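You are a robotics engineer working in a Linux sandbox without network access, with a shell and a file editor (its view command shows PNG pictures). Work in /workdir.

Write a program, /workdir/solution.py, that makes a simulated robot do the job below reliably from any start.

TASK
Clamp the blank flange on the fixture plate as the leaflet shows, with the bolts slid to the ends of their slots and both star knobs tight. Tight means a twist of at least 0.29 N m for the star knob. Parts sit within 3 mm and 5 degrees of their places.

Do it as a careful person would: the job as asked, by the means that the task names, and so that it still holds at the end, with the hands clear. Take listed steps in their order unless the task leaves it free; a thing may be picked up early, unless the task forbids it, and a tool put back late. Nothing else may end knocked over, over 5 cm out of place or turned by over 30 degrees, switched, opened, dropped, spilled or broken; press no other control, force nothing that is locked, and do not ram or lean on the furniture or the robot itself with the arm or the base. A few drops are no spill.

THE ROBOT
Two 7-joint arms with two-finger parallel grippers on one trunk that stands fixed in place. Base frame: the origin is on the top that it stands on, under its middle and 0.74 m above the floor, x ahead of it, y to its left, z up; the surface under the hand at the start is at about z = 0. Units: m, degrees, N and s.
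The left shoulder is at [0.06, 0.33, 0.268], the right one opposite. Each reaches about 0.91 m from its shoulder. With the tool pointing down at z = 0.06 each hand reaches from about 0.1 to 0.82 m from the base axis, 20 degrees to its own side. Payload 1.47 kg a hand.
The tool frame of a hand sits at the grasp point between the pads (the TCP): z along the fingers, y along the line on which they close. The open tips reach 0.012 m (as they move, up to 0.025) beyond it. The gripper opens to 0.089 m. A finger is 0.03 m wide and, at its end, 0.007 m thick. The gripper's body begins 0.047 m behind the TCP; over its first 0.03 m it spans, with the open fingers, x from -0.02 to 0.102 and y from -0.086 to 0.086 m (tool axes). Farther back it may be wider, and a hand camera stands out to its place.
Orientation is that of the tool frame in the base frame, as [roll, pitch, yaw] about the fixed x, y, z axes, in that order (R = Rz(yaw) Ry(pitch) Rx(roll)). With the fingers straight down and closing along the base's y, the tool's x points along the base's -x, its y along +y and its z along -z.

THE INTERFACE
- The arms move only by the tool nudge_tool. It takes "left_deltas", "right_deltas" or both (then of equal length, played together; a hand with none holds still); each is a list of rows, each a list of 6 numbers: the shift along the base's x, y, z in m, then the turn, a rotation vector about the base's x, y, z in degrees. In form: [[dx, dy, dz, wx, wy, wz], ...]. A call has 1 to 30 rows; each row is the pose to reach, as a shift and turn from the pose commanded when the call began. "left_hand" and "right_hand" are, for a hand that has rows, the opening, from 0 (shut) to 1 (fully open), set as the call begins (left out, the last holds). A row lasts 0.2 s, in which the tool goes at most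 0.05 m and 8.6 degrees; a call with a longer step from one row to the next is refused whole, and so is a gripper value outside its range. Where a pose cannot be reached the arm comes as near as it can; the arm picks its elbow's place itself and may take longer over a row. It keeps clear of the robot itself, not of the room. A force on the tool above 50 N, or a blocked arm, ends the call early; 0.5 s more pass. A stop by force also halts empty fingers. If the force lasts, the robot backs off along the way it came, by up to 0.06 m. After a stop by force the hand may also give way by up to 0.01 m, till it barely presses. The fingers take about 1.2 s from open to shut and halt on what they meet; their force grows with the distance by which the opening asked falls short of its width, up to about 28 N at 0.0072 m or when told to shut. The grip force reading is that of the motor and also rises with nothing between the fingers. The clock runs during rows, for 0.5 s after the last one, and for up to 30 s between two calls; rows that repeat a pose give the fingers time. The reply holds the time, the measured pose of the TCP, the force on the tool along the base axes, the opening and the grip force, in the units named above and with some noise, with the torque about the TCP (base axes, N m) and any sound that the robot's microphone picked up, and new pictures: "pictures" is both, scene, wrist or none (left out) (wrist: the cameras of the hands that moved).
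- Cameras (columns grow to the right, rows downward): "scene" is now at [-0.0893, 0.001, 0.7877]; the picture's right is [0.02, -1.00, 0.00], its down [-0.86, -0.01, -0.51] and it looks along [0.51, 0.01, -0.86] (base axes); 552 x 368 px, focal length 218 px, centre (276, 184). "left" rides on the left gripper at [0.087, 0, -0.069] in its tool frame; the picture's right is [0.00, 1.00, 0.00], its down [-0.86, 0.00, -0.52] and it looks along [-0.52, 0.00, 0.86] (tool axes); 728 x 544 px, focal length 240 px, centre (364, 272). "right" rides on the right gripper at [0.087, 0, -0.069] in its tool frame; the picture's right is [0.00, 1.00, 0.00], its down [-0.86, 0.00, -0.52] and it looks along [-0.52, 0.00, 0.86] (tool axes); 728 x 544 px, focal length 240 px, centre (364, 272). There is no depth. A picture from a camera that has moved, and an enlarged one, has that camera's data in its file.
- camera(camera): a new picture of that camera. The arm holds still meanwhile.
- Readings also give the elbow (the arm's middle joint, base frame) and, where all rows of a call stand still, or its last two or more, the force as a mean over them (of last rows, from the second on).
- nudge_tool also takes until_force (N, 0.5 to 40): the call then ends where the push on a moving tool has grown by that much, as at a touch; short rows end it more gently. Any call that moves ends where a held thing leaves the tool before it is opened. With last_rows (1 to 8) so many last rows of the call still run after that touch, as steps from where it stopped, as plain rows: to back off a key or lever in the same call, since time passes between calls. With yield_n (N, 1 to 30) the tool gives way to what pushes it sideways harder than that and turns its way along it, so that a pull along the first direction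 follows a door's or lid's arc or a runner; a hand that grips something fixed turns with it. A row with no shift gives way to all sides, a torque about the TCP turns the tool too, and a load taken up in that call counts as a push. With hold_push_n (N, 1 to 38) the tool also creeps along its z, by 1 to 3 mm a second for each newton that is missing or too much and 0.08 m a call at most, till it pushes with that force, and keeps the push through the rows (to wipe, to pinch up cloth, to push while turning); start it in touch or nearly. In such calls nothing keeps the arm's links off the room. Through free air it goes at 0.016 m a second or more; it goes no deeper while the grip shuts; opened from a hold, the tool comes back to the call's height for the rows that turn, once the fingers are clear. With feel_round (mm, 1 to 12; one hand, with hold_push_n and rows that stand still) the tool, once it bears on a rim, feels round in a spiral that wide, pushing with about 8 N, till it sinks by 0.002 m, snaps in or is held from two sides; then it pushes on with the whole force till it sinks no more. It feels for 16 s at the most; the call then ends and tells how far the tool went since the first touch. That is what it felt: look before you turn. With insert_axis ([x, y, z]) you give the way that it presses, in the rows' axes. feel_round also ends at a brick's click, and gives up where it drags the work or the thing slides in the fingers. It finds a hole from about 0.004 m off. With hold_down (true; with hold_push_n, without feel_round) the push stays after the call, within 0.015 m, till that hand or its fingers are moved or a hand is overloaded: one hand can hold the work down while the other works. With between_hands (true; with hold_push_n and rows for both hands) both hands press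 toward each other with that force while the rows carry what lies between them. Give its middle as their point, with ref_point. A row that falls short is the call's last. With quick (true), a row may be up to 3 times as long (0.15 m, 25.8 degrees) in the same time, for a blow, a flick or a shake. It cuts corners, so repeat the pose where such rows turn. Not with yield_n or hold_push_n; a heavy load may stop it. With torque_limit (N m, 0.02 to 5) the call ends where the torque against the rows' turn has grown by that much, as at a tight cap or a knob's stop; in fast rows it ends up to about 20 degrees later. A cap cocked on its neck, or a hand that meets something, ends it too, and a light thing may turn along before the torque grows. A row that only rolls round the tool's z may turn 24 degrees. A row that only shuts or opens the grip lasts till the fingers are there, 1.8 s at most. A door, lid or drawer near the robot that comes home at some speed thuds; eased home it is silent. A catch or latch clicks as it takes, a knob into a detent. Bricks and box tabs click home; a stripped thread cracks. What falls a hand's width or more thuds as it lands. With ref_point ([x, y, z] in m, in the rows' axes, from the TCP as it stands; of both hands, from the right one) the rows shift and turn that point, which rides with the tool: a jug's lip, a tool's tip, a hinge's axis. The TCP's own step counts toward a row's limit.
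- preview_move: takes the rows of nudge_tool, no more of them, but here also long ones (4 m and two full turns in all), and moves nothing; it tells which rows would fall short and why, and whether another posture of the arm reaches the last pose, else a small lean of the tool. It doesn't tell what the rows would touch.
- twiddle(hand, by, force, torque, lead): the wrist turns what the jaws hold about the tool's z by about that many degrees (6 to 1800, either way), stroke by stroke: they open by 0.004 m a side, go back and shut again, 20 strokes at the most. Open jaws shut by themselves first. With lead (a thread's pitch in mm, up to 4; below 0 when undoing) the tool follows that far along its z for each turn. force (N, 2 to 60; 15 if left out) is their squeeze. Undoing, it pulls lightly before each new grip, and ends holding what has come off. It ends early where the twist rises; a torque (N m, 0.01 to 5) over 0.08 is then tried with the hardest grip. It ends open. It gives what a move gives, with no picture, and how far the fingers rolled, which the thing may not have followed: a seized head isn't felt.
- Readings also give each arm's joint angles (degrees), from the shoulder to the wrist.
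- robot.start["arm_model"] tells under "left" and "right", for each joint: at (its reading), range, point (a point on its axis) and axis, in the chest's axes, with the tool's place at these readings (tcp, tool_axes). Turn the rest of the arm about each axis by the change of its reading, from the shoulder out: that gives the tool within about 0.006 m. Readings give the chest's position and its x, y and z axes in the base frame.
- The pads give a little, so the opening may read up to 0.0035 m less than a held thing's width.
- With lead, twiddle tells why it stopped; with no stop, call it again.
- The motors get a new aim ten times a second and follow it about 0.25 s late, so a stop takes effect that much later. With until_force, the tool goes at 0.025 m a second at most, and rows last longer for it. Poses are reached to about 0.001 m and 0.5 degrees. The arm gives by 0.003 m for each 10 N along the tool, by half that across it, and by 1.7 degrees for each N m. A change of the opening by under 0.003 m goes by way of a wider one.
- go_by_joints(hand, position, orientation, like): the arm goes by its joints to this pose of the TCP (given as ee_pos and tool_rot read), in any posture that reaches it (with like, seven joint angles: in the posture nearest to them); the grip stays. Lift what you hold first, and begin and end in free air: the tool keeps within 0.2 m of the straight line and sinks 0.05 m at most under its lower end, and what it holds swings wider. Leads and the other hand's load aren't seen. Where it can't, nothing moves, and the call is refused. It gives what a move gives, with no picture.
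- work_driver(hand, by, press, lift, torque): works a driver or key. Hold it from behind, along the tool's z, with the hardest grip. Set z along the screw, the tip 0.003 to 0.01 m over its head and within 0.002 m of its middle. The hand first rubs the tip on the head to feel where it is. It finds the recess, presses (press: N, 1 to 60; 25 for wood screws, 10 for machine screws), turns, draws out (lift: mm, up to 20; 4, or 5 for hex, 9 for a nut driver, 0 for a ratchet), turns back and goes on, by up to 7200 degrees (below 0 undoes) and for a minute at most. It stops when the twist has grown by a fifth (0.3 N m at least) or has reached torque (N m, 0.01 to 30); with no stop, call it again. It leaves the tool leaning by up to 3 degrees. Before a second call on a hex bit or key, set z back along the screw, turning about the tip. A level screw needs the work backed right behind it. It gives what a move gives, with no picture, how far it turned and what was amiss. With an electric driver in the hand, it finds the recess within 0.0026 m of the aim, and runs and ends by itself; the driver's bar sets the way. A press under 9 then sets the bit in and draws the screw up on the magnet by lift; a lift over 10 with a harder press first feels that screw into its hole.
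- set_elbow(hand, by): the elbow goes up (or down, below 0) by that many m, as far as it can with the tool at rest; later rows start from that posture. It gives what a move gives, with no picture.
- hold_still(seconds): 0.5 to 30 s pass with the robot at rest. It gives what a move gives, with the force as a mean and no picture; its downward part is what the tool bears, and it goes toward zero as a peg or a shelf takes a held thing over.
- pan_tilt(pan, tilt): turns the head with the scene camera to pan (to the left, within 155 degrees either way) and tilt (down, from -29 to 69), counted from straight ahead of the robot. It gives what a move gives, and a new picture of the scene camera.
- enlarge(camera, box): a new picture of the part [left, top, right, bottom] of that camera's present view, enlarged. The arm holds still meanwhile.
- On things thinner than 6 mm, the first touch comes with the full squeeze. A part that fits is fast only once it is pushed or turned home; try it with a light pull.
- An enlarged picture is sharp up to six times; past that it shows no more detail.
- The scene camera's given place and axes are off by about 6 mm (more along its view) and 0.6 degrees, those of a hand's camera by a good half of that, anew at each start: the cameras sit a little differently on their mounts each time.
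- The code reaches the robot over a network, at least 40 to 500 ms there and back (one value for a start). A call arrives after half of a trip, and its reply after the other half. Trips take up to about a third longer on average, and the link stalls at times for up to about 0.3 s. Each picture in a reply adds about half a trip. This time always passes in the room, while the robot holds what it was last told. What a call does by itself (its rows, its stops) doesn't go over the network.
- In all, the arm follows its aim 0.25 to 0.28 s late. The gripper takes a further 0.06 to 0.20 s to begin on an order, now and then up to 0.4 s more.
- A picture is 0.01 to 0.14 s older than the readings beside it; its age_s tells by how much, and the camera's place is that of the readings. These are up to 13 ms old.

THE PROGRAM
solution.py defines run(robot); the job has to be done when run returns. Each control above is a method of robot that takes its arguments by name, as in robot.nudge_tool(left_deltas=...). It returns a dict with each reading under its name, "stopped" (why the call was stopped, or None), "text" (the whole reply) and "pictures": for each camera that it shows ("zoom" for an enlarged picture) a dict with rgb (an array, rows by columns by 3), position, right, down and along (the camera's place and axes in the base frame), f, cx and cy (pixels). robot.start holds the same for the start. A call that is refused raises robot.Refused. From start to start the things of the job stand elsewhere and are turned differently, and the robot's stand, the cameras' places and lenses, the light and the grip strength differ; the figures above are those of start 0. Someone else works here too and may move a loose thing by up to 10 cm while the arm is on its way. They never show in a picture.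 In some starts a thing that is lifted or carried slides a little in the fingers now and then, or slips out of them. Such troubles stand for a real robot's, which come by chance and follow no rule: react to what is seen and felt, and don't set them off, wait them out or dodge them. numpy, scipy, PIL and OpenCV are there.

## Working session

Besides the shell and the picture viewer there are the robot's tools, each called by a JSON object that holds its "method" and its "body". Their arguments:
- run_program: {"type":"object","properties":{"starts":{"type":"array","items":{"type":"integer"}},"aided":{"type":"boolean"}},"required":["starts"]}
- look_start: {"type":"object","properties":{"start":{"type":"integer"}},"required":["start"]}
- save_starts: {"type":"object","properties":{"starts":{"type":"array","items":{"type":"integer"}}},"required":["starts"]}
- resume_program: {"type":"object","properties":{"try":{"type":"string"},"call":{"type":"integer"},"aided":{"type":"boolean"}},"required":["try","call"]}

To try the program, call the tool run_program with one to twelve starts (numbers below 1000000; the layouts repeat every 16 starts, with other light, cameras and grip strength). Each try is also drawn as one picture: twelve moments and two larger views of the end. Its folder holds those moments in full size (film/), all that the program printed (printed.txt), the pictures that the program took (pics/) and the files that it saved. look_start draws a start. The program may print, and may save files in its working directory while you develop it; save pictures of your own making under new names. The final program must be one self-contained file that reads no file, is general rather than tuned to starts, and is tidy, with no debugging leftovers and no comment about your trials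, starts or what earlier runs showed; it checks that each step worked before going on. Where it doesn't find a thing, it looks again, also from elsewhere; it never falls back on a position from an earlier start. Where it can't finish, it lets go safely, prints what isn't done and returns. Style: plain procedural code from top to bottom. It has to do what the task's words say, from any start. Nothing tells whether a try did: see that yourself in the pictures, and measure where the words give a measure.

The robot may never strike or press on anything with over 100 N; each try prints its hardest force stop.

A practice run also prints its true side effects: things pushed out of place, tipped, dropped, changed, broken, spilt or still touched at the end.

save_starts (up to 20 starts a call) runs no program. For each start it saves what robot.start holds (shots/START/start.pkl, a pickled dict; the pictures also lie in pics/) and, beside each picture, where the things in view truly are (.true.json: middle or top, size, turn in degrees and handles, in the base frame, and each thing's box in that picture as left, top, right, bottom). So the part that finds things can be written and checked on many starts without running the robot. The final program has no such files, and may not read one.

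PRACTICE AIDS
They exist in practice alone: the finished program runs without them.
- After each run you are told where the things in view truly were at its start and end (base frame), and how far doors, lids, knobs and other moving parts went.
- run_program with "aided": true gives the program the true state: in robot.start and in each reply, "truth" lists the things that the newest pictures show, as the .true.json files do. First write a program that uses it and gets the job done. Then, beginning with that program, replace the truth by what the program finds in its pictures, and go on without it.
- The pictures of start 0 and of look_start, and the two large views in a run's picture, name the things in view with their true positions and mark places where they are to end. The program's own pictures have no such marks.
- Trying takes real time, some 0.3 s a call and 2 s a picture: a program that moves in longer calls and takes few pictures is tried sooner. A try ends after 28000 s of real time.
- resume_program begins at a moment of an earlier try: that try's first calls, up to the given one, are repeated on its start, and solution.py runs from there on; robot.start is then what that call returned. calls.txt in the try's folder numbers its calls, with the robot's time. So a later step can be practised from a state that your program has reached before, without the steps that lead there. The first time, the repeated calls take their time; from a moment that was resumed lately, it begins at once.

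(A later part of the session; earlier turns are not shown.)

```bash
cd /workdir && cat src/40_kin.py src/50_motion.py src/60_survey.py
```

```text
# ---------------------------------------------------------------- the arms

def about(axis, degrees):
    """Rotation matrices about the y (1) or z (2) axis, for any array of angles."""
    i, j = (axis + 1) % 3, (axis + 2) % 3
    angle = np.radians(degrees)
    matrix = np.zeros(np.shape(angle) + (3, 3))
    matrix[..., axis, axis] = 1
    matrix[..., i, i] = matrix[..., j, j] = np.cos(angle)
    matrix[..., j, i], matrix[..., i, j] = np.sin(angle), -np.sin(angle)
    return matrix


def arm_model(start, hand):
    """An arm's links as they lie with all joints at zero, where the axes are z and y in turn."""
    given = start['arm_model'][hand]
    pose, points, signs = frame(start['chest position']), [], []
    for point, axis, angle in zip(np.array(given['point']), unit(given['axis']), given['at']):
        points.append(apply(pose, point))
        signs.append(np.sign((pose[:3, :3] @ axis).sum()))
        pose = pose @ frame(point) @ frame(turn=-angle * axis) @ frame(-point)
    return dict(shoulder=points[0], upper=points[3] - points[0], fore=points[4] - points[3],
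                hand=apply(pose, given['tcp']) - points[4], signs=np.array(signs), limits=np.array(given['range']))


def arm_chain(arm, joints):
    """Shoulder, elbow, wrist and the tool's pose at joint angles (one set or an array of them)."""
    angles = np.asarray(joints) * arm['signs']
    links = list(itertools.accumulate((about(2 - i % 2, angles[..., i]) for i in range(7)), np.matmul))
    elbow = arm['shoulder'] + links[2] @ arm['upper']
    wrist = elbow + links[3] @ arm['fore']
    tool = np.tile(np.eye(4), angles.shape[:-1] + (1, 1))
    tool[..., :3, :3], tool[..., :3, 3] = links[6] @ about(2, 180), wrist + links[5] @ arm['hand']
    return elbow, wrist, tool


def posture(arm, pose):
    """The joint angles for a tool pose with the elbow upright over the arm's line; None if out of reach."""
    last = np.arange(-166.0, 167, 2)
    hand = pose[:3, :3] @ about(2, -last - 180)
    wrist = pose[:3, 3] - hand @ arm['hand'] - arm['shoulder']
    upper, fore = np.linalg.norm(arm['upper']), np.linalg.norm(arm['fore'])
    cosine = ((wrist ** 2).sum(1) - upper ** 2 - fore ** 2) / (2 * upper * fore)
    bend = np.degrees(np.arccos(cosine.clip(-1, 1)) + np.arctan2(*arm['upper'][::2]) - np.arctan2(*arm['fore'][::2]))
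    bent = arm['upper'] + about(1, bend) @ arm['fore']
    heading = np.degrees(np.arctan2(wrist[:, 1], wrist[:, 0]))
    pitch = np.degrees(np.arctan2(np.hypot(*wrist.T[:2]), wrist[:, 2]) - np.arctan2(bent[:, 0], bent[:, 2]))
    end = (about(2, heading) @ about(1, pitch + bend)).transpose(0, 2, 1) @ hand
    twist, nod = np.degrees([np.arctan2(-end[:, 0, 1], end[:, 1, 1]), np.arctan2(-end[:, 2, 0], end[:, 2, 2])])
    rows, miss = np.c_[heading, pitch, 0 * last, bend, twist, nod, last] * arm['signs'], end[:, 2, 1]
    usable = ((rows > arm['limits'][:, 0] + 3) & (rows < arm['limits'][:, 1] - 3)).all(1)
    usable &= (cosine < 0.95) & (abs(rows[:, 4]) < 110) & (rows[:, 5] > 8)
    roots = np.flatnonzero((miss[:-1] * miss[1:] <= 0) & usable[:-1] & usable[1:])
    found = [rows[i] + (rows[i + 1] - rows[i]) * miss[i] / (miss[i] - miss[i + 1]) for i in roots]
    return min(found, key=lambda angles: abs(angles[4]), default=None)


# ---------------------------------------------------------------- moving

HANDS = ('left', 'right')
INWARD = {'left': -1, 'right': 1}
FULLY_OPEN = 0.089
CLEAR_HEIGHT = 0.095


class Trouble(Exception):
    """A step that did not work."""


class Lost(Trouble):
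    """A part is no longer where it was thought to be."""


def other_hand(hand):
    return HANDS[1 - HANDS.index(hand)]


def call(job, control, **arguments):
    reply = getattr(job['robot'], control)(**arguments)
    job['now'].update(reply)
    return reply


def reading(job, hand, name):
    return np.array(job['now'][f'{hand}_{name}'], float)


def tool_pose(job, hand):
    pose = frame(reading(job, hand, 'ee_pos'))
    pose[:3, :3] = Rotation.from_euler('xyz', reading(job, hand, 'tool_rot'), degrees=True).as_matrix()
    return pose


def opening_of(job, hand):
    return float(reading(job, hand, 'gripper_width'))


def row_to(job, hand, pose):
    here = tool_pose(job, hand)
    return np.r_[pose[:3, 3] - here[:3, 3], turn_of(pose @ inverse(here))]


def nudge(job, hand, row, rows=1, **options):
    """Plays a shift and turn in equal rows; tells whether the call ran to its end."""
    deltas = [(np.array(row, float) * (k + 1) / rows).tolist() for k in range(rows)]
    return call(job, 'nudge_tool', **{f'{hand}_deltas': deltas}, **options)['stopped'] is None


def glide(job, hand, pose, step=0.02, **options):
    """Moves the tool in a straight line."""
    row = row_to(job, hand, pose)
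    rows = max(np.linalg.norm(row[:3]) / step, np.linalg.norm(row[3:]) / 6)
    return nudge(job, hand, row, int(np.clip(np.ceil(rows), 1, 30)), **options)


def set_fingers(job, hand, opening):
    nudge(job, hand, np.zeros(6), **{f'{hand}_hand': min(1.0, opening / FULLY_OPEN)})


def swing(job, hand, pose, angles):
    """Moves the arm by its joints; tells whether it got there."""
    orientation = Rotation.from_matrix(pose[:3, :3]).as_euler('xyz', degrees=True)
    try:
        call(job, 'go_by_joints', hand=hand, position=pose[:3, 3].tolist(), orientation=orientation.tolist(), like=angles.tolist())
    except job['robot'].Refused:
        return False
    return np.linalg.norm(row_to(job, hand, pose)[:3]) < 4 * MM


def around(job, hand, radius, heading, height, yaw=0.0, pitch=0.0):
    """A tool pose by its distance and heading (inward from ahead) from the arm's own axis."""
    axis = frame(job['arms'][hand]['shoulder'] * [1, 1, 0], (0, 0, heading * INWARD[hand]))
    return axis @ pointing_down((radius, 0, height), yaw) @ frame(turn=(0, pitch, 0))


def obstacles(things):
    """Points all over some things."""
    return np.concatenate([apply(thing['pose'], MODELS[thing['name']]['skin'][:, :3]) for thing in things])


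def clearance(body, pose, cloud):
    """How far a hull stays from the points of a cloud, up to 0.03 m."""
    corners = apply(pose, body['corners'])
    near = cloud[((cloud > corners.min(0) - 0.03) & (cloud < corners.max(0) + 0.03)).all(1)]
    return gaps(body, apply(inverse(pose), near)).min(initial=0.03)


def lowest(body, pose):
    return apply(pose, body['corners'])[:, 2].min()


def carried(job, hand):
    """The hulls that ride with a tool, each with its pose in the tool frame."""
    bodies = [(gripper_shape(round(opening_of(job, hand) / MM)), np.eye(4))]
    if job['held'] is not None and job['held']['hand'] == hand:
        bodies.append((MODELS[job['held']['part']['name']], inverse(job['held']['grip'])))
    return bodies


def arm_clearance(job, elbow, wrist, tool):
    """How far the forearm and the wrist stay from the leaflet, the only tall thing."""
    links = np.r_[np.linspace(elbow, wrist, 10), np.linspace(wrist, apply(tool, (0, 0, -0.2)), 4)]
    return min([gaps(MODELS['leaflet'], apply(inverse(thing['pose']), links)).min() - 0.06
                for thing in job['things'] if thing['name'] == 'leaflet'], default=1.0)


def way_is_clear(job, hand, postures):
    """Whether the arm passes everything when its joints go evenly from one posture to the next."""
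    angles = np.concatenate([np.linspace(a, b, 3 + int(abs((b - a) * [1, 1, 1, 1, 0.5, 0.5, 0.2]).max() / 1.5))
                             for a, b in zip(postures, postures[1:])])
    elbows, wrists, tools = arm_chain(job['arms'][hand], angles)
    bodies, cloud = carried(job, hand), obstacles(others(job, job['held'] and job['held']['part']))

    def room(i):
        return min(arm_clearance(job, elbows[i], wrists[i], tools[i]),
                   *(min(clearance(body, tools[i] @ grasp, cloud), lowest(body, tools[i] @ grasp)) for body, grasp in bodies))

    ends = [(tools[i, :3, 3], room(i)) for i in (0, -1)]
    for i, tool in enumerate(tools):
        wanted = min(0.018, *(gap - 0.002 + 0.1 * np.linalg.norm(tool[:3, 3] - end) for end, gap in ends))
        aside = min(np.linalg.norm(tool[:2, 3] - end[:2]) for end, _ in ends)
        if room(i) < wanted or aside > 0.05 and min(lowest(body, tool @ grasp) for body, grasp in bodies) < CLEAR_HEIGHT - 0.01:
            return False
    return True


def raised(job, hand, pose, height):
    """The pose drawn back and up till all that rides with the tool is at that height, and kept within reach."""
    rise = height - min(lowest(body, pose @ grasp) for body, grasp in carried(job, hand))
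    back = UP - pose[:3, 2]
    pose = shifted(pose, back / back[2] * max(rise, 0))
    out = (pose[:3, 3] - job['arms'][hand]['shoulder']) * [1, 1, 0]
    nearer = [shifted(pose, unit(out) * shift * np.sign(0.4 - np.linalg.norm(out))) for shift in np.arange(0, 0.2, 0.02)]
    return next((option for option in nearer if posture(job['arms'][hand], option) is not None), pose)


def ways(job, hand, pose):
    """Lists of poses that may lead to a pose: straight there, then ever higher, then also near the arm's axis."""
    yield [pose]
    here = tool_pose(job, hand)
    heights = (CLEAR_HEIGHT, 0.125, 0.16, 0.22, 0.3)
    for height in heights:
        up, over = raised(job, hand, here, height), raised(job, hand, pose, height)
        yield from ([up, pose], [over, pose], [up, over, pose])
    headings = [np.degrees(np.arctan2(*(end[:2, 3] - job['arms'][hand]['shoulder'][:2])[::-1])) * INWARD[hand] for end in (here, pose)]
    for height, radius in itertools.product(heights, (0.36, 0.26)):
        inner = [raised(job, hand, around(job, hand, radius, min(heading, 65), 0), height) for heading in headings]
        yield [raised(job, hand, here, height), *inner, raised(job, hand, pose, height), pose]


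def travel(job, hand, pose):
    """Takes the tool through free air to a pose; tells whether it got there."""
    if other_hand(hand) not in job['parked']:
        park(job, other_hand(hand))
    job['parked'].discard(hand)
    return follow_a_way(job, hand, pose)


def follow_a_way(job, hand, pose):
    for _ in range(3):
        for way in ways(job, hand, pose):
            postures = [posture(job['arms'][hand], point) for point in way]
            if any(angles is None for angles in postures) or not way_is_clear(job, hand, [reading(job, hand, 'joint angles'), *postures]):
                continue
            before = tool_pose(job, hand)
            for point, angles in zip(way, postures):
                if not np.allclose(point, tool_pose(job, hand), atol=0.0004) and not swing(job, hand, point, angles):
                    break
                check_hold(job)
            else:
                return True
            check_hold(job)
            if not np.allclose(before, tool_pose(job, hand), atol=0.002):
                break
        else:
            return False
    return False


def check_hold(job):
    """Notices when the held part has left the fingers."""
    held = job['held']
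    if held is not None and opening_of(job, held['hand']) < width_of(held['part']['name']) - 0.005:
        held['part']['pose'], job['held'] = held_pose(job), None
        raise Lost(held['part'])


def held_pose(job):
    return tool_pose(job, job['held']['hand']) @ inverse(job['held']['grip'])


def park(job, hand):
    """Takes an arm out of the way, to its own side."""
    if not follow_a_way(job, hand, around(job, hand, 0.4, -75, 0.33)):
        raise Trouble(f'the {hand} arm finds no way to its side')
    job['parked'].add(hand)


# ---------------------------------------------------------------- looking

def hand_view(job, hand, point=None, half_width=None):
    """A picture of a hand's camera; given a point, an enlarged one that shows half_width to its sides."""
    tool = tool_pose(job, hand)
    pose, lens = tool @ job['mounts'][hand], job['robot'].start['pictures'][hand]
    if point is None:
        picture = call(job, 'camera', camera=hand)['pictures'][hand]
    else:
        size, local = np.array(lens['rgb'].shape[1::-1]), apply(inverse(pose), point)
        half = size / size[1] * np.clip(half_width * lens['f'] / local[2], size[1] / 12, size[1] / 2)
        middle = np.clip(local[:2] / local[2] * lens['f'] + (lens['cx'], lens['cy']), half, size - half)
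        picture = call(job, 'enlarge', camera=hand, box=np.r_[middle - half, middle + half].tolist())['pictures']['zoom']
    fingers = gripper_shape(round(opening_of(job, hand) / MM), with_camera=False)
    return dict(view_of(picture, pose, [(fingers, tool)]), hand=hand, tool=tool, **job['tints'][hand])


def scene_view(picture):
    pose = frame(picture['position'])
    pose[:3, :3] = Rotation.from_matrix(np.c_[picture['right'], picture['down'], picture['along']]).as_matrix()
    return view_of(picture, pose)


def middle_of(thing):
    return apply(thing['pose'], MODELS[thing['name']]['middle'])


def others(job, *left_out):
    return [thing for thing in job['things'] if not any(thing is other for other in left_out)]


def clear_the_view(job):
    """Lifts both hands over the leaflet's height, opens them and takes them to the sides."""
    for hand in HANDS:
        here = tool_pose(job, hand)
        glide(job, hand, shifted(here, UP * max(0.0, 0.33 - here[2, 3])), **{f'{hand}_hand': 1.0})
    for hand in sorted(HANDS, key=lambda hand: tool_pose(job, hand)[1, 3] * INWARD[hand]):
        park(job, hand)


def find_standing(name, view, middles, reach, yaws):
    """Where a large thing stands in a picture of the scene camera, and how well it matches."""
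    model, shifts = MODELS[name], level_shifts(*reach, 0.006)
    guesses = [best_match(model, [frame(middle, UP * yaw) for yaw in yaws], [view], shifts, 0.007)[0] for middle in middles]
    poses = [fit(model, guess, [view], [8, 8, 0, 0, 0, 4], reaches=(10, 7, 5)) for guess in guesses]
    return max(((pose, match(model, pose, [view], 0.004)) for pose in poses), key=lambda found: found[1])


def find_plate_and_leaflet(job):
    """The rough places of the plate and the leaflet, from the scene camera."""
    for pan, tilt in ((0, 56), (20, 62), (-20, 50), (0, 44)):
        view = scene_view(call(job, 'pan_tilt', pan=pan, tilt=tilt)['pictures']['scene'])
        plate, plate_score = find_standing('plate', view, [(0.35, y, 0) for y in np.linspace(-0.4, 0.4, 5)], (0.16, 0.1), range(-20, 21, 4))
        behind = [apply(plate, (0.3, y, 0)) for y in np.linspace(-0.3, 0.3, 5)]
        leaflet, leaflet_score = find_standing('leaflet', view, behind, (0.16, 0.08), range(-32, 33, 4))
        if plate_score > 0.24 and leaflet_score > 0.35:
            job['plate'], job['leaflet'] = dict(name='plate', pose=plate), dict(name='leaflet', pose=leaflet)
            job['things'] += [job['plate'], job['leaflet']]
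            return
    raise Trouble('the plate and the leaflet are not to be seen')


def bearing(job, hand, point):
    """A point's distance and heading from an arm's own axis."""
    out = point[:2] - job['arms'][hand]['shoulder'][:2]
    return np.linalg.norm(out), np.degrees(np.arctan2(out[1], out[0])) * INWARD[hand]


def look_at_plate(job, hand, turn):
    """Close pictures of the plate from four sides."""
    radius, heading = bearing(job, hand, job['plate']['pose'][:3, 3])
    return [hand_view(job, hand) for yaw in (-130, -45, 45, 130)
            if travel(job, hand, around(job, hand, np.clip(radius, 0.24, 0.64), heading, 0.105, yaw + turn))]


def look_over_table(job, hand, turn):
    """Pictures of the table from above, round an arm's axis."""
    stations = [(0.36, heading, 0.3, 0, 20) for heading in (70, 25, -20)] + [(0.24, heading, 0.19, 0, 5) for heading in (-35, 20, 75)]
    return [hand_view(job, hand) for radius, heading, *rest in stations
            if travel(job, hand, around(job, hand, radius, heading + turn, *rest))]


def look_at(job, point, half_width, count, height=0.14):
    """Pictures of a place from several sides, with the nearer hand."""
    hand = min(HANDS, key=lambda hand: bearing(job, hand, point)[0] - 0.2 * (hand not in job['parked']))
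    radius, heading = bearing(job, hand, point)
    set_fingers(job, hand, FULLY_OPEN)
    views = []
    for yaw, aside in ((-60, 0), (60, 0), (0, 0), (-120, 0), (120, 0), (-20, -20), (20, -35)):
        pose = around(job, hand, np.clip(radius, 0.22, 0.64), heading + aside, height, yaw)
        if len(views) < count and travel(job, hand, pose):
            views.append(hand_view(job, hand, point, half_width))
    return views


def missing(job):
    """How many of each part are not found."""
    return {name: count - sum(thing['name'] == name for thing in job['things']) for name, count in COUNTS.items()}


def find_parts(job, views, middle, reach, fallen=False):
    """Adds the missing parts that some pictures show; a doubtful one gets a closer look first."""
    found = detect(views, job['things'], missing(job), middle, reach, fallen)
    job['things'] += found
    for part in found:
        if part['score'] < SURE:
            close = look_at(job, middle_of(part), 2.5 * MODELS[part['name']]['radius'], 2)
            views += close
            part['pose'], part['score'] = examine(part['name'], [part['pose']], [among(view, others(job, part)) for view in close], 0.008)
            if part['score'] < SURE:
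                job['things'] = others(job, part)


def search_table(job, views, fallen=False):
    find_parts(job, views, apply(job['plate']['pose'], (0, -0.04, 0)), (0.34, 0.62), fallen)


def survey(job):
    """Measures the plate and the cameras' mounts, and finds all loose things."""
    views = []
    for turn in (0, 20, -20):
        for hand in HANDS:
            views += look_at_plate(job, hand, turn) + look_over_table(job, hand, turn)
        plate, mounts, score = calibrate(job['plate']['pose'], views)
        if score < 0.4:
            continue
        job['plate']['pose'], job['mounts'] = plate, mounts
        for hand in HANDS:
            own = [view for view in views if view['hand'] == hand]
            for view in own:
                view['pose'] = view['tool'] @ mounts[hand]
            job['tints'][hand] = dict(table=table_colour([among(view, job['things']) for view in own], plate))
        measure_leaflet(job, views)
        views = [dict(view, **job['tints'][view['hand']]) for view in views]
        search_table(job, views)
        if not any(missing(job).values()):
            return
    if not all(job['tints'].values()):
        raise Trouble('the plate could not be measured')


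def measure_leaflet(job, views):
    model, pose = MODELS['leaflet'], job['leaflet']['pose']
    views = sorted((dict(view_without_table(view)) for view in views), key=lambda view: -share_seen(view, model, pose))[:4]
    pose, _ = best_match(model, [pose @ frame(turn=UP * yaw) for yaw in range(-4, 5, 2)], views, level_shifts(0.04, 0.024, 0.004), 0.005)
    job['leaflet']['pose'] = fit(model, pose, views, [5, 5, 0, 0, 0, 2], reaches=(6, 4, 3))


def view_without_table(view):
    return {key: value for key, value in view.items() if key != 'table'}
```

```bash
cd /workdir && cat src/70_plan.py src/80_handle.py
```

```text
# ---------------------------------------------------------------- choosing a grip

# In mm and degrees: the width between the pads, the height of the pinch on the part, how far the
# finger tips reach past the pinch, and the step between the tool's yaws on the part.
GRIPS = dict(bolt=(11.7, 64, 14, 15), post=(23.6, 24, 7, 15), plug=(29.4, 33, 10, 15), flange=(47.8, 22, 9.5, 15),
             strap=(28.2, 8, 6, 180), washer=(27.8, 5.5, 4, 15), knob=(45.2, 23.5, 7.5, 60))
SPARE = 0.014
HOVER = 0.06


def width_of(name):
    return GRIPS[name][0] * MM


@functools.cache
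def grips(name):
    """The tool's poses on a part, in the part's frame, each after its cost; the best come first."""
    _, height, depth, step = GRIPS[name]
    options = []
    for yaw, pitch, aside, share in itertools.product(range(0, 360, step), (0, -10, 10, -20, 20, -30, 30, -45, 45, -60, 60, -90, 90),
                                                      (0, 10, -10), (1, 0.5)):
        pad = np.array([aside * MM, 0, tip_reach(width_of(name)) - depth * share * MM])
        options.append((abs(pitch) / 8 + abs(aside) / 7 + 3 * (1 - share),
                        pointing_down(UP * height * MM, yaw) @ frame(turn=(0, pitch, 0)) @ frame(-pad)))
    return sorted(options, key=lambda option: option[0])


def strain(job, hand, name, poses, cloud):
    """What it costs to have the open gripper at some poses: little where there is room, infinite where it can't be."""
    arm, body = job['arms'][hand], gripper_shape(round((width_of(name) + SPARE) / MM))
    if lowest(body, poses[0]) < 0.0018 or poses[0][2, 2] > -0.45:
        return np.inf
    costs = []
    for pose in poses:
        angles = posture(arm, pose)
        if angles is None:
            return np.inf
        elbow, wrist, _ = arm_chain(arm, angles)
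        room = min(clearance(body, shifted(pose, UP * 0.004), cloud) - 0.004, arm_clearance(job, elbow, wrist, pose))
        own_room = clearance(body, pose, obstacles(job['body']))
        if room < 0 or own_room < 0.003 or min(bearing(job, other_hand(hand), point)[0] for point in (wrist, pose[:3, 3])) < 0.19:
            return np.inf
        limit = np.minimum(angles - arm['limits'][:, 0], arm['limits'][:, 1] - angles)[:6].min()
        costs.append(np.interp(room, [0, 0.004], [2, 0]) + np.interp(own_room, [0.003, 0.03], [6, 0]) + np.interp(limit, [3, 12], [2, 0])
                     + np.interp(np.linalg.norm(wrist - arm['shoulder']), [0.5, 0.62], [0, 1.5]) + abs(angles[6]) / 300)
    return max(costs)


def backed_off(pose, distance):
    return pose @ frame(-UP * distance)


def choose_grip(job, part, targets, entry, suits=None, things=None):
    """The hand, grip and target with which a part is best taken from where it is to one of some targets."""
    name, things = part['name'], things or job['things']
    here, there = obstacles(things), obstacles([thing for thing in things if thing is not part])
    best = dict(cost=np.inf)
    for (cost, grip), hand in itertools.product(grips(name), HANDS):
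        pose = part['pose'] @ grip
        if cost >= best['cost']:
            break
        if abs(pose[2, 1]) > 0.15 or any(hand == other and np.allclose(pose, refused, atol=0.01) for other, refused in job['refused']):
            continue
        cost += 0.5 * (hand in job['parked']) + strain(job, hand, name, [backed_off(pose, HOVER * share) for share in (0, 0.5, 1)], here)
        for target in targets:
            if cost < best['cost'] and (suits is None or suits(hand, target @ grip)):
                total = cost + strain(job, hand, name, [shifted(target @ grip, UP * rise) for rise in (0, entry + 0.03)], there)
                if total < best['cost']:
                    best = dict(cost=total, part=part, hand=hand, grip=grip, target=target)
    return best


def alike(name, pose):
    """The poses in which a part looks the same as in the given one."""
    return [pose @ frame(turn=UP * yaw) for yaw in range(0, 360, PERIODS.get(name, 30))]


# ---------------------------------------------------------------- handling one part

def in_reach(job, hand, pose):
    row = row_to(job, hand, pose)
    text = job['robot'].preview_move(**{f'{hand}_deltas': [(row * share).tolist() for share in (0.5, 1)]})['text']
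    return 'fall short' not in text


def confirm(job, hand, part):
    """Measures a resting part afresh from where the hand is."""
    name, middle = part['name'], frame(middle_of(part))
    view = among(hand_view(job, hand, middle[:3, 3], MODELS[name]['radius'] + 0.025), others(job, part))
    yaws = (0, 180) if name == 'strap' else (0,)
    pose, score = examine(name, [middle @ frame(turn=UP * yaw) @ inverse(middle) @ part['pose'] for yaw in yaws], [view], 0.008)
    if score < SURE:
        raise Lost(part)
    part['pose'] = pose


def take(job, plan):
    """Picks a part up with the planned grip."""
    part, hand = plan['part'], plan['hand']
    name, planned = part['name'], part['pose'] @ plan['grip']
    set_fingers(job, hand, width_of(name) + SPARE)
    if not (travel(job, hand, backed_off(planned, HOVER)) and in_reach(job, hand, planned)):
        job['refused'].append((hand, planned))
        raise Trouble(f'the {hand} arm does not reach the {name}')
    confirm(job, hand, part)
    pose = part['pose'] @ plan['grip']
    if np.linalg.norm(pose[:3, 3] - planned[:3, 3]) > 0.004 or np.linalg.norm(turn_of(pose @ inverse(planned))) > 12:
        raise Trouble(f'the {name} has shifted')
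    if not all(glide(job, hand, backed_off(pose, distance), step=0.01, until_force=6) for distance in (0.035, 0.006, 0)):
        glide(job, hand, backed_off(pose, HOVER))
        job['refused'].append((hand, planned))
        raise Trouble(f'the fingers meet something at the {name}')
    off = apply(inverse(tool_pose(job, hand)), pose[:3, 3])
    set_fingers(job, hand, 0)
    if abs(opening_of(job, hand) - width_of(name)) > 0.003:
        set_fingers(job, hand, max(opening_of(job, hand), width_of(name)) + SPARE)
        glide(job, hand, backed_off(pose, HOVER))
        raise Lost(part)
    job['held'] = dict(part=part, hand=hand, grip=plan['grip'] @ frame(-off * [1, 0, 1]))
    glide(job, hand, shifted(backed_off(tool_pose(job, hand), 0.015), UP * 0.01), step=0.01)
    check_hold(job)


def measure_hold(job):
    """Measures how the part sits between the fingers; it may have slid or swivelled there."""
    held, pose = job['held'], held_pose(job)
    model, tool = MODELS[held['part']['name']], tool_pose(job, held['hand'])
    view = among(hand_view(job, held['hand'], apply(pose, model['middle']), model['radius'] + 0.015), others(job, held['part']))
    pinch = tool @ frame(UP * 0.015)
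    swivels = [pinch @ frame(turn=(0, angle, 0)) @ inverse(pinch) @ pose for angle in range(-18, 19, 6)]
    slides = level_shifts(0.01, 0.01, 0.001) @ tool[:3, [0, 2, 1]].T
    guesses = [pose, best_match(model, swivels, [view], slides, 0.0015)[0]]
    kept, moved = (fit(model, guess, [view], spreads, tool[:3, :3]) for guess, spreads in zip(guesses, ([0.3, 0.3, 0.1, 0, 0.2, 1], [3, 0.3, 3, 0, 5, 1])))
    scores = [match(model, option, [view], 0.0008) for option in (kept, moved)]
    held['grip'] = inverse(moved if scores[1] > scores[0] + 0.06 else kept) @ tool


def carry(job, pose):
    """Brings the held part to a pose in free air, allowing for how it sits in the fingers."""
    held = job['held']
    for _ in range(3):
        if not travel(job, held['hand'], pose @ held['grip']):
            raise Trouble(f'there is no way for the {held["part"]["name"]}')
        measure_hold(job)
        miss = np.linalg.norm(apply(held_pose(job), MODELS[held['part']['name']]['corners']) - apply(pose, MODELS[held['part']['name']]['corners']), axis=1).max()
        if miss < 0.003:
            return


def push_to(job, pose, force=5):
    """Moves the held part toward a pose till it meets something; gives the way that is left."""
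    glide(job, job['held']['hand'], pose @ job['held']['grip'], step=0.003, until_force=force)
    check_hold(job)
    return pose[:3, 3] - held_pose(job)[:3, 3]


def lower(job, target, entry):
    """Lowers the held part onto or into its target, feeling for the way in if it is held up."""
    hand = job['held']['hand']
    for _ in range(3):
        carry(job, shifted(target, UP * (entry + 0.008)))
        push_to(job, shifted(target, UP * (entry + 0.003)))
        push_to(job, shifted(target, UP * -0.003))
        for _ in range(2):
            if held_pose(job)[2, 3] - target[2, 3] > 0.0018 and entry > 0:
                nudge(job, hand, np.zeros(6), 3, hold_push_n=8, feel_round=4, insert_axis=[0, 0, -1])
                check_hold(job)
        if held_pose(job)[2, 3] - target[2, 3] < 0.0018:
            return
        glide(job, hand, shifted(tool_pose(job, hand), UP * (target[2, 3] + entry + 0.008 - held_pose(job)[2, 3])), step=0.005)
    raise Trouble(f'the {job["held"]["part"]["name"]} does not go into its place')


def let_go(job):
    """Opens the fingers and draws the hand up from the part."""
    part, hand = job['held']['part'], job['held']['hand']
    part['pose'], job['held'] = held_pose(job), None
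    set_fingers(job, hand, width_of(part['name']) + SPARE)
    glide(job, hand, shifted(backed_off(tool_pose(job, hand), 0.02), UP * 0.03), step=0.012)


def free_spots(job, part):
    """Open places on the table that the hands reach straight from above, the nearest first."""
    spots = apply(job['plate']['pose'], level_shifts(0.24, 0.52, 0.04))
    easy = [0.27 < min(bearing(job, hand, spot)[0] for hand in HANDS) < 0.5 and spot[0] > 0.12 for spot in spots]
    spots = spots[easy]
    rooms = np.linalg.norm(obstacles(others(job, part))[::3, None, :2] - spots[:, :2], axis=2).min(0)
    spots = spots[rooms > min(MODELS[part['name']]['radius'] + 0.05, np.sort(rooms)[-4])]
    return spots[np.argsort(np.linalg.norm(spots - middle_of(part), axis=1) + np.linalg.norm(spots - job['plate']['pose'][:3, 3], axis=1))]


def plan_relay(job, part):
    """A plan to set a part upright on an open place, from where it can be taken better."""
    targets = [pose for spot in free_spots(job, part)[:6:2] for pose in alike(part['name'], frame(spot))]
    return choose_grip(job, part, targets, 0)


def find_again(job, part):
    """Looks for a lost part, first near its last place and then everywhere."""
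    job['things'] = others(job, part)
    place = middle_of(part) * [1, 1, 0]
    views = look_at(job, place, 0.2, 3, height=0.18)
    for fallen in (False, True):
        if missing(job)[part['name']]:
            find_parts(job, views, place, (0.2, 0.2), fallen)
    for turn in (0, 20):
        if missing(job)[part['name']]:
            views += [view for hand in HANDS for view in look_over_table(job, hand, turn)]
        for fallen in (False, True):
            if missing(job)[part['name']]:
                search_table(job, views, fallen)
```

```bash
cd /workdir && cat src/85_steps.py src/90_run.py devtail.py; cat core.py data.py
```

```text
# ---------------------------------------------------------------- the steps of the leaflet

# In the leaflet's order and in mm: a seat's distance to either side of the plate's middle, its
# height, and how far above it the part first meets anything.
SEATS = dict(bolt=(87, 12, 22), post=(128, 22, 12), plug=(0, 20, 14), flange=(0, 44, 22),
             strap=(95.5, 54, 36), washer=(87, 68, 22), knob=(87, 76, 14))
POCKET = np.array([-0.068, 0, 0])
THREAD_START = 0.0098
LEAD = 0.00175
SNUG, TIGHT = 0.12, 0.42


def seat_of(job, name, side):
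    aside, height, _ = SEATS[name]
    return job['plate']['pose'] @ frame((0, aside * side * MM, height * MM), UP * -90 * side)


def plan_step(job, name, side):
    """The best plan to bring one of the loose parts of a kind to where it enters its seat."""
    target, entry, suits = seat_of(job, name, side), SEATS[name][2] * MM, None
    if name == 'bolt':
        target = shifted(target, job['plate']['pose'][:3, :3] @ POCKET)

        def suits(hand, pose):
            return abs(pose[:3, 1] @ job['plate']['pose'][:3, 0]) > 0.95
    if name == 'knob':
        target, entry = shifted(target, UP * THREAD_START), entry - THREAD_START

        def suits(hand, pose):
            angles = posture(job['arms'][hand], pose)
            return lean_of(pose) > 179 and angles is not None and angles[6] * job['arms'][hand]['signs'][6] < 20
    if name in ('washer', 'knob'):
        target[:2, 3] = (target[:2, 3] + job['seated']['bolt', side]['pose'][:2, 3]) / 2
    loose = [thing for thing in job['things'] if thing['name'] == name and not any(thing is part for part in job['seated'].values())]
    if not loose:
        raise Trouble(f'no {name} is to be found')
    plan = min((choose_grip(job, part, alike(name, target), entry, suits) for part in loose), key=lambda plan: plan['cost'])
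    if plan['cost'] < np.inf:
        return dict(plan, entry=entry, relay=False)
    plan = min((plan_relay(job, part) for part in loose), key=lambda plan: plan['cost'])
    if plan['cost'] < np.inf:
        return dict(plan, entry=0, relay=True)
    raise Trouble(f'there is no way to grip the {name}')


def slide_home(job, pocket):
    """Slides the held bolt from the pocket along its slot, till it meets the end."""
    along = job['plate']['pose'][:3, 0]
    start = shifted(pocket, UP * (held_pose(job)[2, 3] - pocket[2, 3] + 0.0008))
    for lift in (0, -0.0005, 0.0005):
        for way in (0, 0.015, 0.055, 0.072):
            push_to(job, shifted(start, along * way + UP * lift), force=6)
        gone = (held_pose(job) - pocket)[:3, 3] @ along
        if gone > -POCKET[0] - 0.002:
            return
    raise Trouble('the bolt does not slide to the end of its slot')


def wound(job, hand):
    """How far the wrist is turned clockwise from the middle of its range."""
    return reading(job, hand, 'joint angles')[6] * job['arms'][hand]['signs'][6]


def screw_tight(job, axis):
    """Turns the held knob down its bolt, stroke by stroke, and then tight."""
    hand, snug = job['held']['hand'], False
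    height = tool_pose(job, hand)[2, 3]
    last_height = height - THREAD_START - 0.001
    for _ in range(16):
        if not snug:
            turn, before = 125 - wound(job, hand), wound(job, hand)
            snug = not nudge(job, hand, [0, 0, -LEAD * turn / 360, 0, 0, -turn], int(np.ceil(turn / 20)), torque_limit=SNUG)
            height = max(height - LEAD * (wound(job, hand) - before) / 360, last_height)
            check_hold(job)
        twists = [0, 0]
        while snug and wound(job, hand) < 150:
            nudge(job, hand, [0, 0, 0, 0, 0, -5])
            twists.append(abs(reading(job, hand, 'moment')[2]))
            if min(twists[-2:]) > TIGHT - 0.03 and np.mean(twists[-2:]) > TIGHT:
                return
            snug = len(twists) < 8 or np.mean(twists[-3:]) > SNUG / 2
        held, job['held'] = job['held'], None
        set_fingers(job, hand, 0.062)
        turn = (wound(job, hand) + 130) // 60 * 60
        nudge(job, hand, [0, 0, 0, 0, 0, turn], int(np.ceil(turn / 22)))
        glide(job, hand, pointing_down((*axis[:2], height), yaw_of(tool_pose(job, hand))))
        set_fingers(job, hand, 0)
        job['held'] = held
        check_hold(job)
    raise Trouble('the knob does not get tight')


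def check_seat(job, hand, part, seat):
    """Measures a part that was let go in its seat; gives its distance from the seat's middle."""
    name, pose = part['name'], part['pose']
    part['pose'] = frame((*pose[:2, 3], seat[2, 3]), UP * yaw_of(pose))
    confirm(job, hand, part)
    return part['pose'][:3, 3] - seat[:3, 3]


def fit_part(job, name, side):
    """Does one step of the leaflet on one side."""
    for _ in range(8):
        try:
            plan = plan_step(job, name, side)
            take(job, plan)
            lower(job, plan['target'], plan['entry'])
            if plan['relay']:
                let_go(job)
                plan['part']['pose'] = plan['target']
                continue
            if name == 'bolt':
                slide_home(job, plan['target'])
            if name == 'knob':
                screw_tight(job, plan['target'][:3, 3])
            let_go(job)
            check_seat(job, plan['hand'], plan['part'], seat_of(job, name, side))
            job['seated'][name, side] = plan['part']
            return
        except Lost as lost:
            print('lost', lost.args[0]['name'])
            find_again(job, lost.args[0])
        except Trouble as trouble:
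            print(trouble)
            if job['held']:
                raise
    raise Trouble(f'the {name} is not in its place')


def run(robot):
    arms = {hand: arm_model(robot.start, hand) for hand in HANDS}
    body = [dict(name='mast', pose=frame())] + [dict(name='column', pose=frame(arm['shoulder'] * [1, 1, 0])) for arm in arms.values()]
    job = dict(robot=robot, now=dict(robot.start), arms=arms, body=body, things=list(body), mounts=dict.fromkeys(HANDS, MOUNT),
               tints={hand: {} for hand in HANDS}, held=None, parked=set(), refused=[], seated={})
    clear_the_view(job)
    find_plate_and_leaflet(job)
    survey(job)
    for name, (aside, _, _) in SEATS.items():
        for side in (1, -1) if aside else (1,):
            fit_part(job, name, side)
    for hand in HANDS:
        park(job, hand)


# ---- development logging
import pickle, time, traceback
np.set_printoptions(precision=4, suppress=True, linewidth=200)
_LOG, _SNAP, _J = [], [], {}
_NAMES = {'centring plug': 'plug', 'blank flange': 'flange', 'heel post': 'post', 'slot bolt': 'bolt', 'clamp strap': 'strap', 'thick washer': 'washer', 'star knob': 'knob', 'pin holder': 'holder'}
_OUT = open('debug.txt', 'w')


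def _p(*a):
    print(f'[{_J.get("n", 0)}]', *a, file=_OUT, flush=True)


class _Spy:
    def __init__(self, robot):
        self.r, self.start, self.Refused = robot, robot.start, robot.Refused
        _LOG.append(('start', {}, self.slim(robot.start)))

    def slim(self, reply):
        out = dict(reply)
        out['pictures'] = {k: {a: b for a, b in p.items() if a != 'rgb'} for k, p in (reply.get('pictures') or {}).items()}
        return out

    def __getattr__(self, name):
        def go(**kw):
            _J['n'] = _J.get('n', 0) + 1
            try:
                reply = getattr(self.r, name)(**kw)
            except self.Refused as e:
                _LOG.append((name, kw, {'refused': str(e)}))
                _p('   REFUSED', name, kw.get('hand'), np.round(kw.get('position', 0), 3), np.round(kw.get('like', 0)), str(e)[:140])
                raise
            _LOG.append((name, kw, self.slim(reply)))
            reply = dict(reply)
            if reply.get('pictures'):
                _J['truth'] = reply.get('truth')
            reply.pop('truth', None)
            if name == 'preview_move' and 'fall short' in reply['text']:
                _p('   preview', reply['text'][:400])
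            if reply.get('stopped') and not ('until_force' in kw and 'push' in reply['stopped']) or 'feel_round' in kw:
                _p('   stop', name, {k: v for k, v in kw.items() if 'deltas' not in k and k not in ('like', 'orientation', 'position')}, reply['stopped'], [l[:200] for l in reply['text'].split('\n') if 'felt' in l or 'sound' in l or 'heard' in l])
            return reply
        return go


def _true(name, pose):
    T = [t for t in _J.get('truth') or [] if _NAMES.get(t['name']) == name]
    if not T:
        return ''
    m = apply(pose, MODELS[name]['middle'])
    t = min(T, key=lambda t: np.linalg.norm(t['centre'] - m))
    return f"err {((m - t['centre']) * 1000).round(1)} yaw {wrap(yaw_of(pose) - t['yaw'] - 180 * (name == 'strap'), PERIODS.get(name, 1)):.1f} tilt {lean_of(pose):.1f}/{t['tilt']}"


def _after(fname, report, before=None):
    f = globals()[fname]

    def g(*a, **k):
        b = before(*a, **k) if before else None
        _J['b' + fname] = b
        try:
            r = f(*a, **k)
        except Trouble as e:
            _p(fname, 'raises', type(e).__name__, e.args[0] if isinstance(e.args[0], str) else e.args[0]['name'])
            raise
        t = report(r, *a, **k)
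        if t:
            _p(fname, t)
        return r
    globals()[fname] = g


def _snap(job, *a):
    _J['job'] = job
    _SNAP.append((_J.get('n', 0), a, pickle.dumps({k: v for k, v in job.items() if k not in ('robot', 'now')})))
    _p('=====', *a, 't', job['now']['time'])


def _last_examine(r, name, poses, views, reach):
    _J['examine'] = r[1]


def _hold(r, job):
    h = job['held']
    d = inverse(h['grip'])[:3, 3] - inverse(_J['bmeasure_hold'])[:3, 3]
    return f"change {(d * 1000).round(1)} {turn_of(inverse(h['grip']) @ _J['bmeasure_hold']).round(1)} scores {np.round(_J['m'][-2:], 2)} {_true(h['part']['name'], held_pose(job))}"


_after('examine', _last_examine)
_after('match', lambda r, *a: _J.setdefault('m', []).append(r))
_after('calibrate', lambda r, *a: f'{r[0][:2, 3]} {yaw_of(r[0]):.2f} score {r[2]:.2f}')
_after('detect', lambda r, *a: ' '.join(f"{p['name']}({p['pose'][0, 3]:.3f},{p['pose'][1, 3]:.3f},{lean_of(p['pose']):.0f}) {p['score']:.2f}" for p in r) or 'nothing')
_after('fit_part', lambda r, *a: None, _snap)
_after('plan_step', lambda r, *a: f"{r['hand']} cost {r['cost']:.1f} relay {r['relay']} at {r['part']['pose'][:3, 3]} pitch {180 - lean_of(r['grip']):.0f} yaw {yaw_of(r['target'] @ r['grip']):.0f}")
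_after('confirm', lambda r, job, hand, part: f"{_J['examine']:.2f} moved {((part['pose'][:3, 3] - _J['bconfirm']) * 1000).round(1)} {_true(part['name'], part['pose'])}", lambda job, hand, part: part['pose'][:3, 3].copy())
_after('take', lambda r, job, plan: f"width {opening_of(job, plan['hand'])}")
_after('measure_hold', _hold, lambda job: job['held']['grip'])
_after('push_to', lambda r, job, *a, **k: f"left {(r * 1000).round(1)} F {reading(job, job['held']['hand'], 'contact_force')} {'stop' if job['now']['stopped'] else ''}")
_after('lower', lambda r, job, target, entry: f"off {((held_pose(job) - target)[:3, 3] * 1000).round(1)}")
_after('screw_tight', lambda r, job, axis: f"z {held_pose(job)[2, 3]:.4f} M {reading(job, job['held']['hand'], 'moment')}")
_after('check_seat', lambda r, *a: f'{(r * 1000).round(1)}')
_run = run


def run(robot):
    t = time.process_time()
    try:
        _run(_Spy(robot))
    except Exception:
        print(traceback.format_exc())
    print('cpu', round(time.process_time() - t))
    pickle.dump(_LOG, open('log.pkl', 'wb'))
    pickle.dump(_SNAP, open('snap.pkl', 'wb'))
    _OUT.close()
import glob,json,pickle,time,sys
from PIL import Image
for _f in sorted(glob.glob('/workdir/src/*.py')): exec(compile(open(_f).read(),_f,'exec'))
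np.set_printoptions(precision=4,suppress=True,linewidth=170)
def picpose(p):
    T=frame(p['position']);U,_,V=np.linalg.svd(np.c_[p['right'],p['down'],p['along']]);T[:3,:3]=U@V;return T
def rgb_of(v): return np.clip(v['image']**2,0,255).astype(np.uint8)
def overlay(v,items,scale=1,im=None):
    im=cv2.resize(rgb_of(v),None,fx=scale,fy=scale,interpolation=cv2.INTER_CUBIC) if im is None else im
    for m,pose,*c in items:
        e=unhidden(m,pose,v,facing_edges(m,pose,v))
        for u in (project(v,apply(pose,e[:,:3]))+0.5)*scale-0.5: cv2.circle(im,(int(round(u[0])),int(round(u[1]))),1 if scale*v['f']>600 else 0,c[0] if c else (0,255,0),-1)
    return im
def wire(v,body,pose,im,scale=1,col=(255,255,0)):
    C=body['corners'].reshape(-1,8,3)
    for c in C:
        for a,b in [(i,(i+1)%4) for i in range(4)]+[(4+i,4+(i+1)%4) for i in range(4)]+[(i,i+4) for i in range(4)]:
            P=apply(pose,np.linspace(c[a],c[b],20));P=P[apply(inverse(v['pose']),P)[:,2]>0.01]
            if len(P)>1: cv2.polylines(im,[(project(v,P)*scale).clip(-5000,5000).astype(np.int32)],False,col,1)
    return im
def sheet(ims,cols,name='/workdir/pics/m.png',w=None):
    if w: ims=[cv2.resize(i,(w,int(w*ims[0].shape[0]/ims[0].shape[1])),interpolation=cv2.INTER_AREA) for i in ims]
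    ims=list(ims)+[np.zeros_like(ims[0])]*(-len(ims)%cols)
    Image.fromarray(np.concatenate([np.concatenate(ims[i:i+cols],1) for i in range(0,len(ims),cols)])).save(name)
from core import *
def run_views(d):
    """views (nominal mounts), scene view and truth from a dev run folder"""
    log=pickle.load(open(d+'/log.pkl','rb'));files=sorted(f for f in glob.glob(d+'/pics/*.png') if not f.split('/')[-1].startswith('000'))
    now={};views=[];truth={};scene=None;k=0
    for n,(name,kw,r) in enumerate(log):
        now.update(r)
        for t in r.get('truth') or []: truth.setdefault((t['name'],tuple(np.round(t['centre'],2))),t)
        if name=='start':start=r;continue
        for cam,p in (r.get('pictures') or {}).items():
            p=dict(p,rgb=np.array(Image.open(files[k]).convert('RGB')));k+=1
            if cam=='scene': scene=scene_view(p);continue
            h=kw.get('camera',cam);job=dict(now=now);tool=tool_pose(job,h)
            v=dict(view_of(p,tool@MOUNT,[(gripper_shape(round(opening_of(job,h)/MM),with_camera=False),tool)]),hand=h,tool=tool,call=n,truth=r.get('truth'),file=files[k-1])
            views.append(v)
    return dict(views=views,scene=scene,truth=list(truth.values()),start=start,log=log)
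RUNS=sorted(glob.glob('/workdir/runs/01[56]_start*'),key=lambda d:int(d.split('start')[1]))
NAMES={'centring plug':'plug','blank flange':'flange','heel post':'post','slot bolt':'bolt','clamp strap':'strap','thick washer':'washer','star knob':'knob','pin holder':'holder'}
def true_things(truth):
    out=[]
    for t in truth:
        if t['name'] in NAMES:
            n=NAMES[t['name']];out.append(dict(name=n,pose=frame((*t['centre'][:2],0),(0,0,t['yaw']+{'strap':180,'holder':90}.get(n,0)))))
    return out
def printed_poses(d):
    out=[]
    for l in open(d+'/printed.txt').read().split('\n')[:2]:
        txt=l.replace('[',' ').replace(']',' ').split();out.append(frame([float(x) for x in txt[1:4]],(0,0,float(txt[4]))))
    return out
def calibrated(d):
    D=run_views(d);P,M,leaf=pickle.load(open('/workdir/cal16.pkl','rb'))[d]
    for v in D['views']: v['pose']=v['tool']@M[v['hand']]
    arms={h:arm_model(D['start'],h) for h in HANDS}
    D['fixed']=[dict(name='mast',pose=frame())]+[dict(name='column',pose=frame(a['shoulder']*[1,1,0])) for a in arms.values()]+[dict(name='plate',pose=P),dict(name='leaflet',pose=leaf)]
    D['true']=true_things(D['truth']);D['plate']=P;D['arms']=arms;D['mounts']=M
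    return D
```

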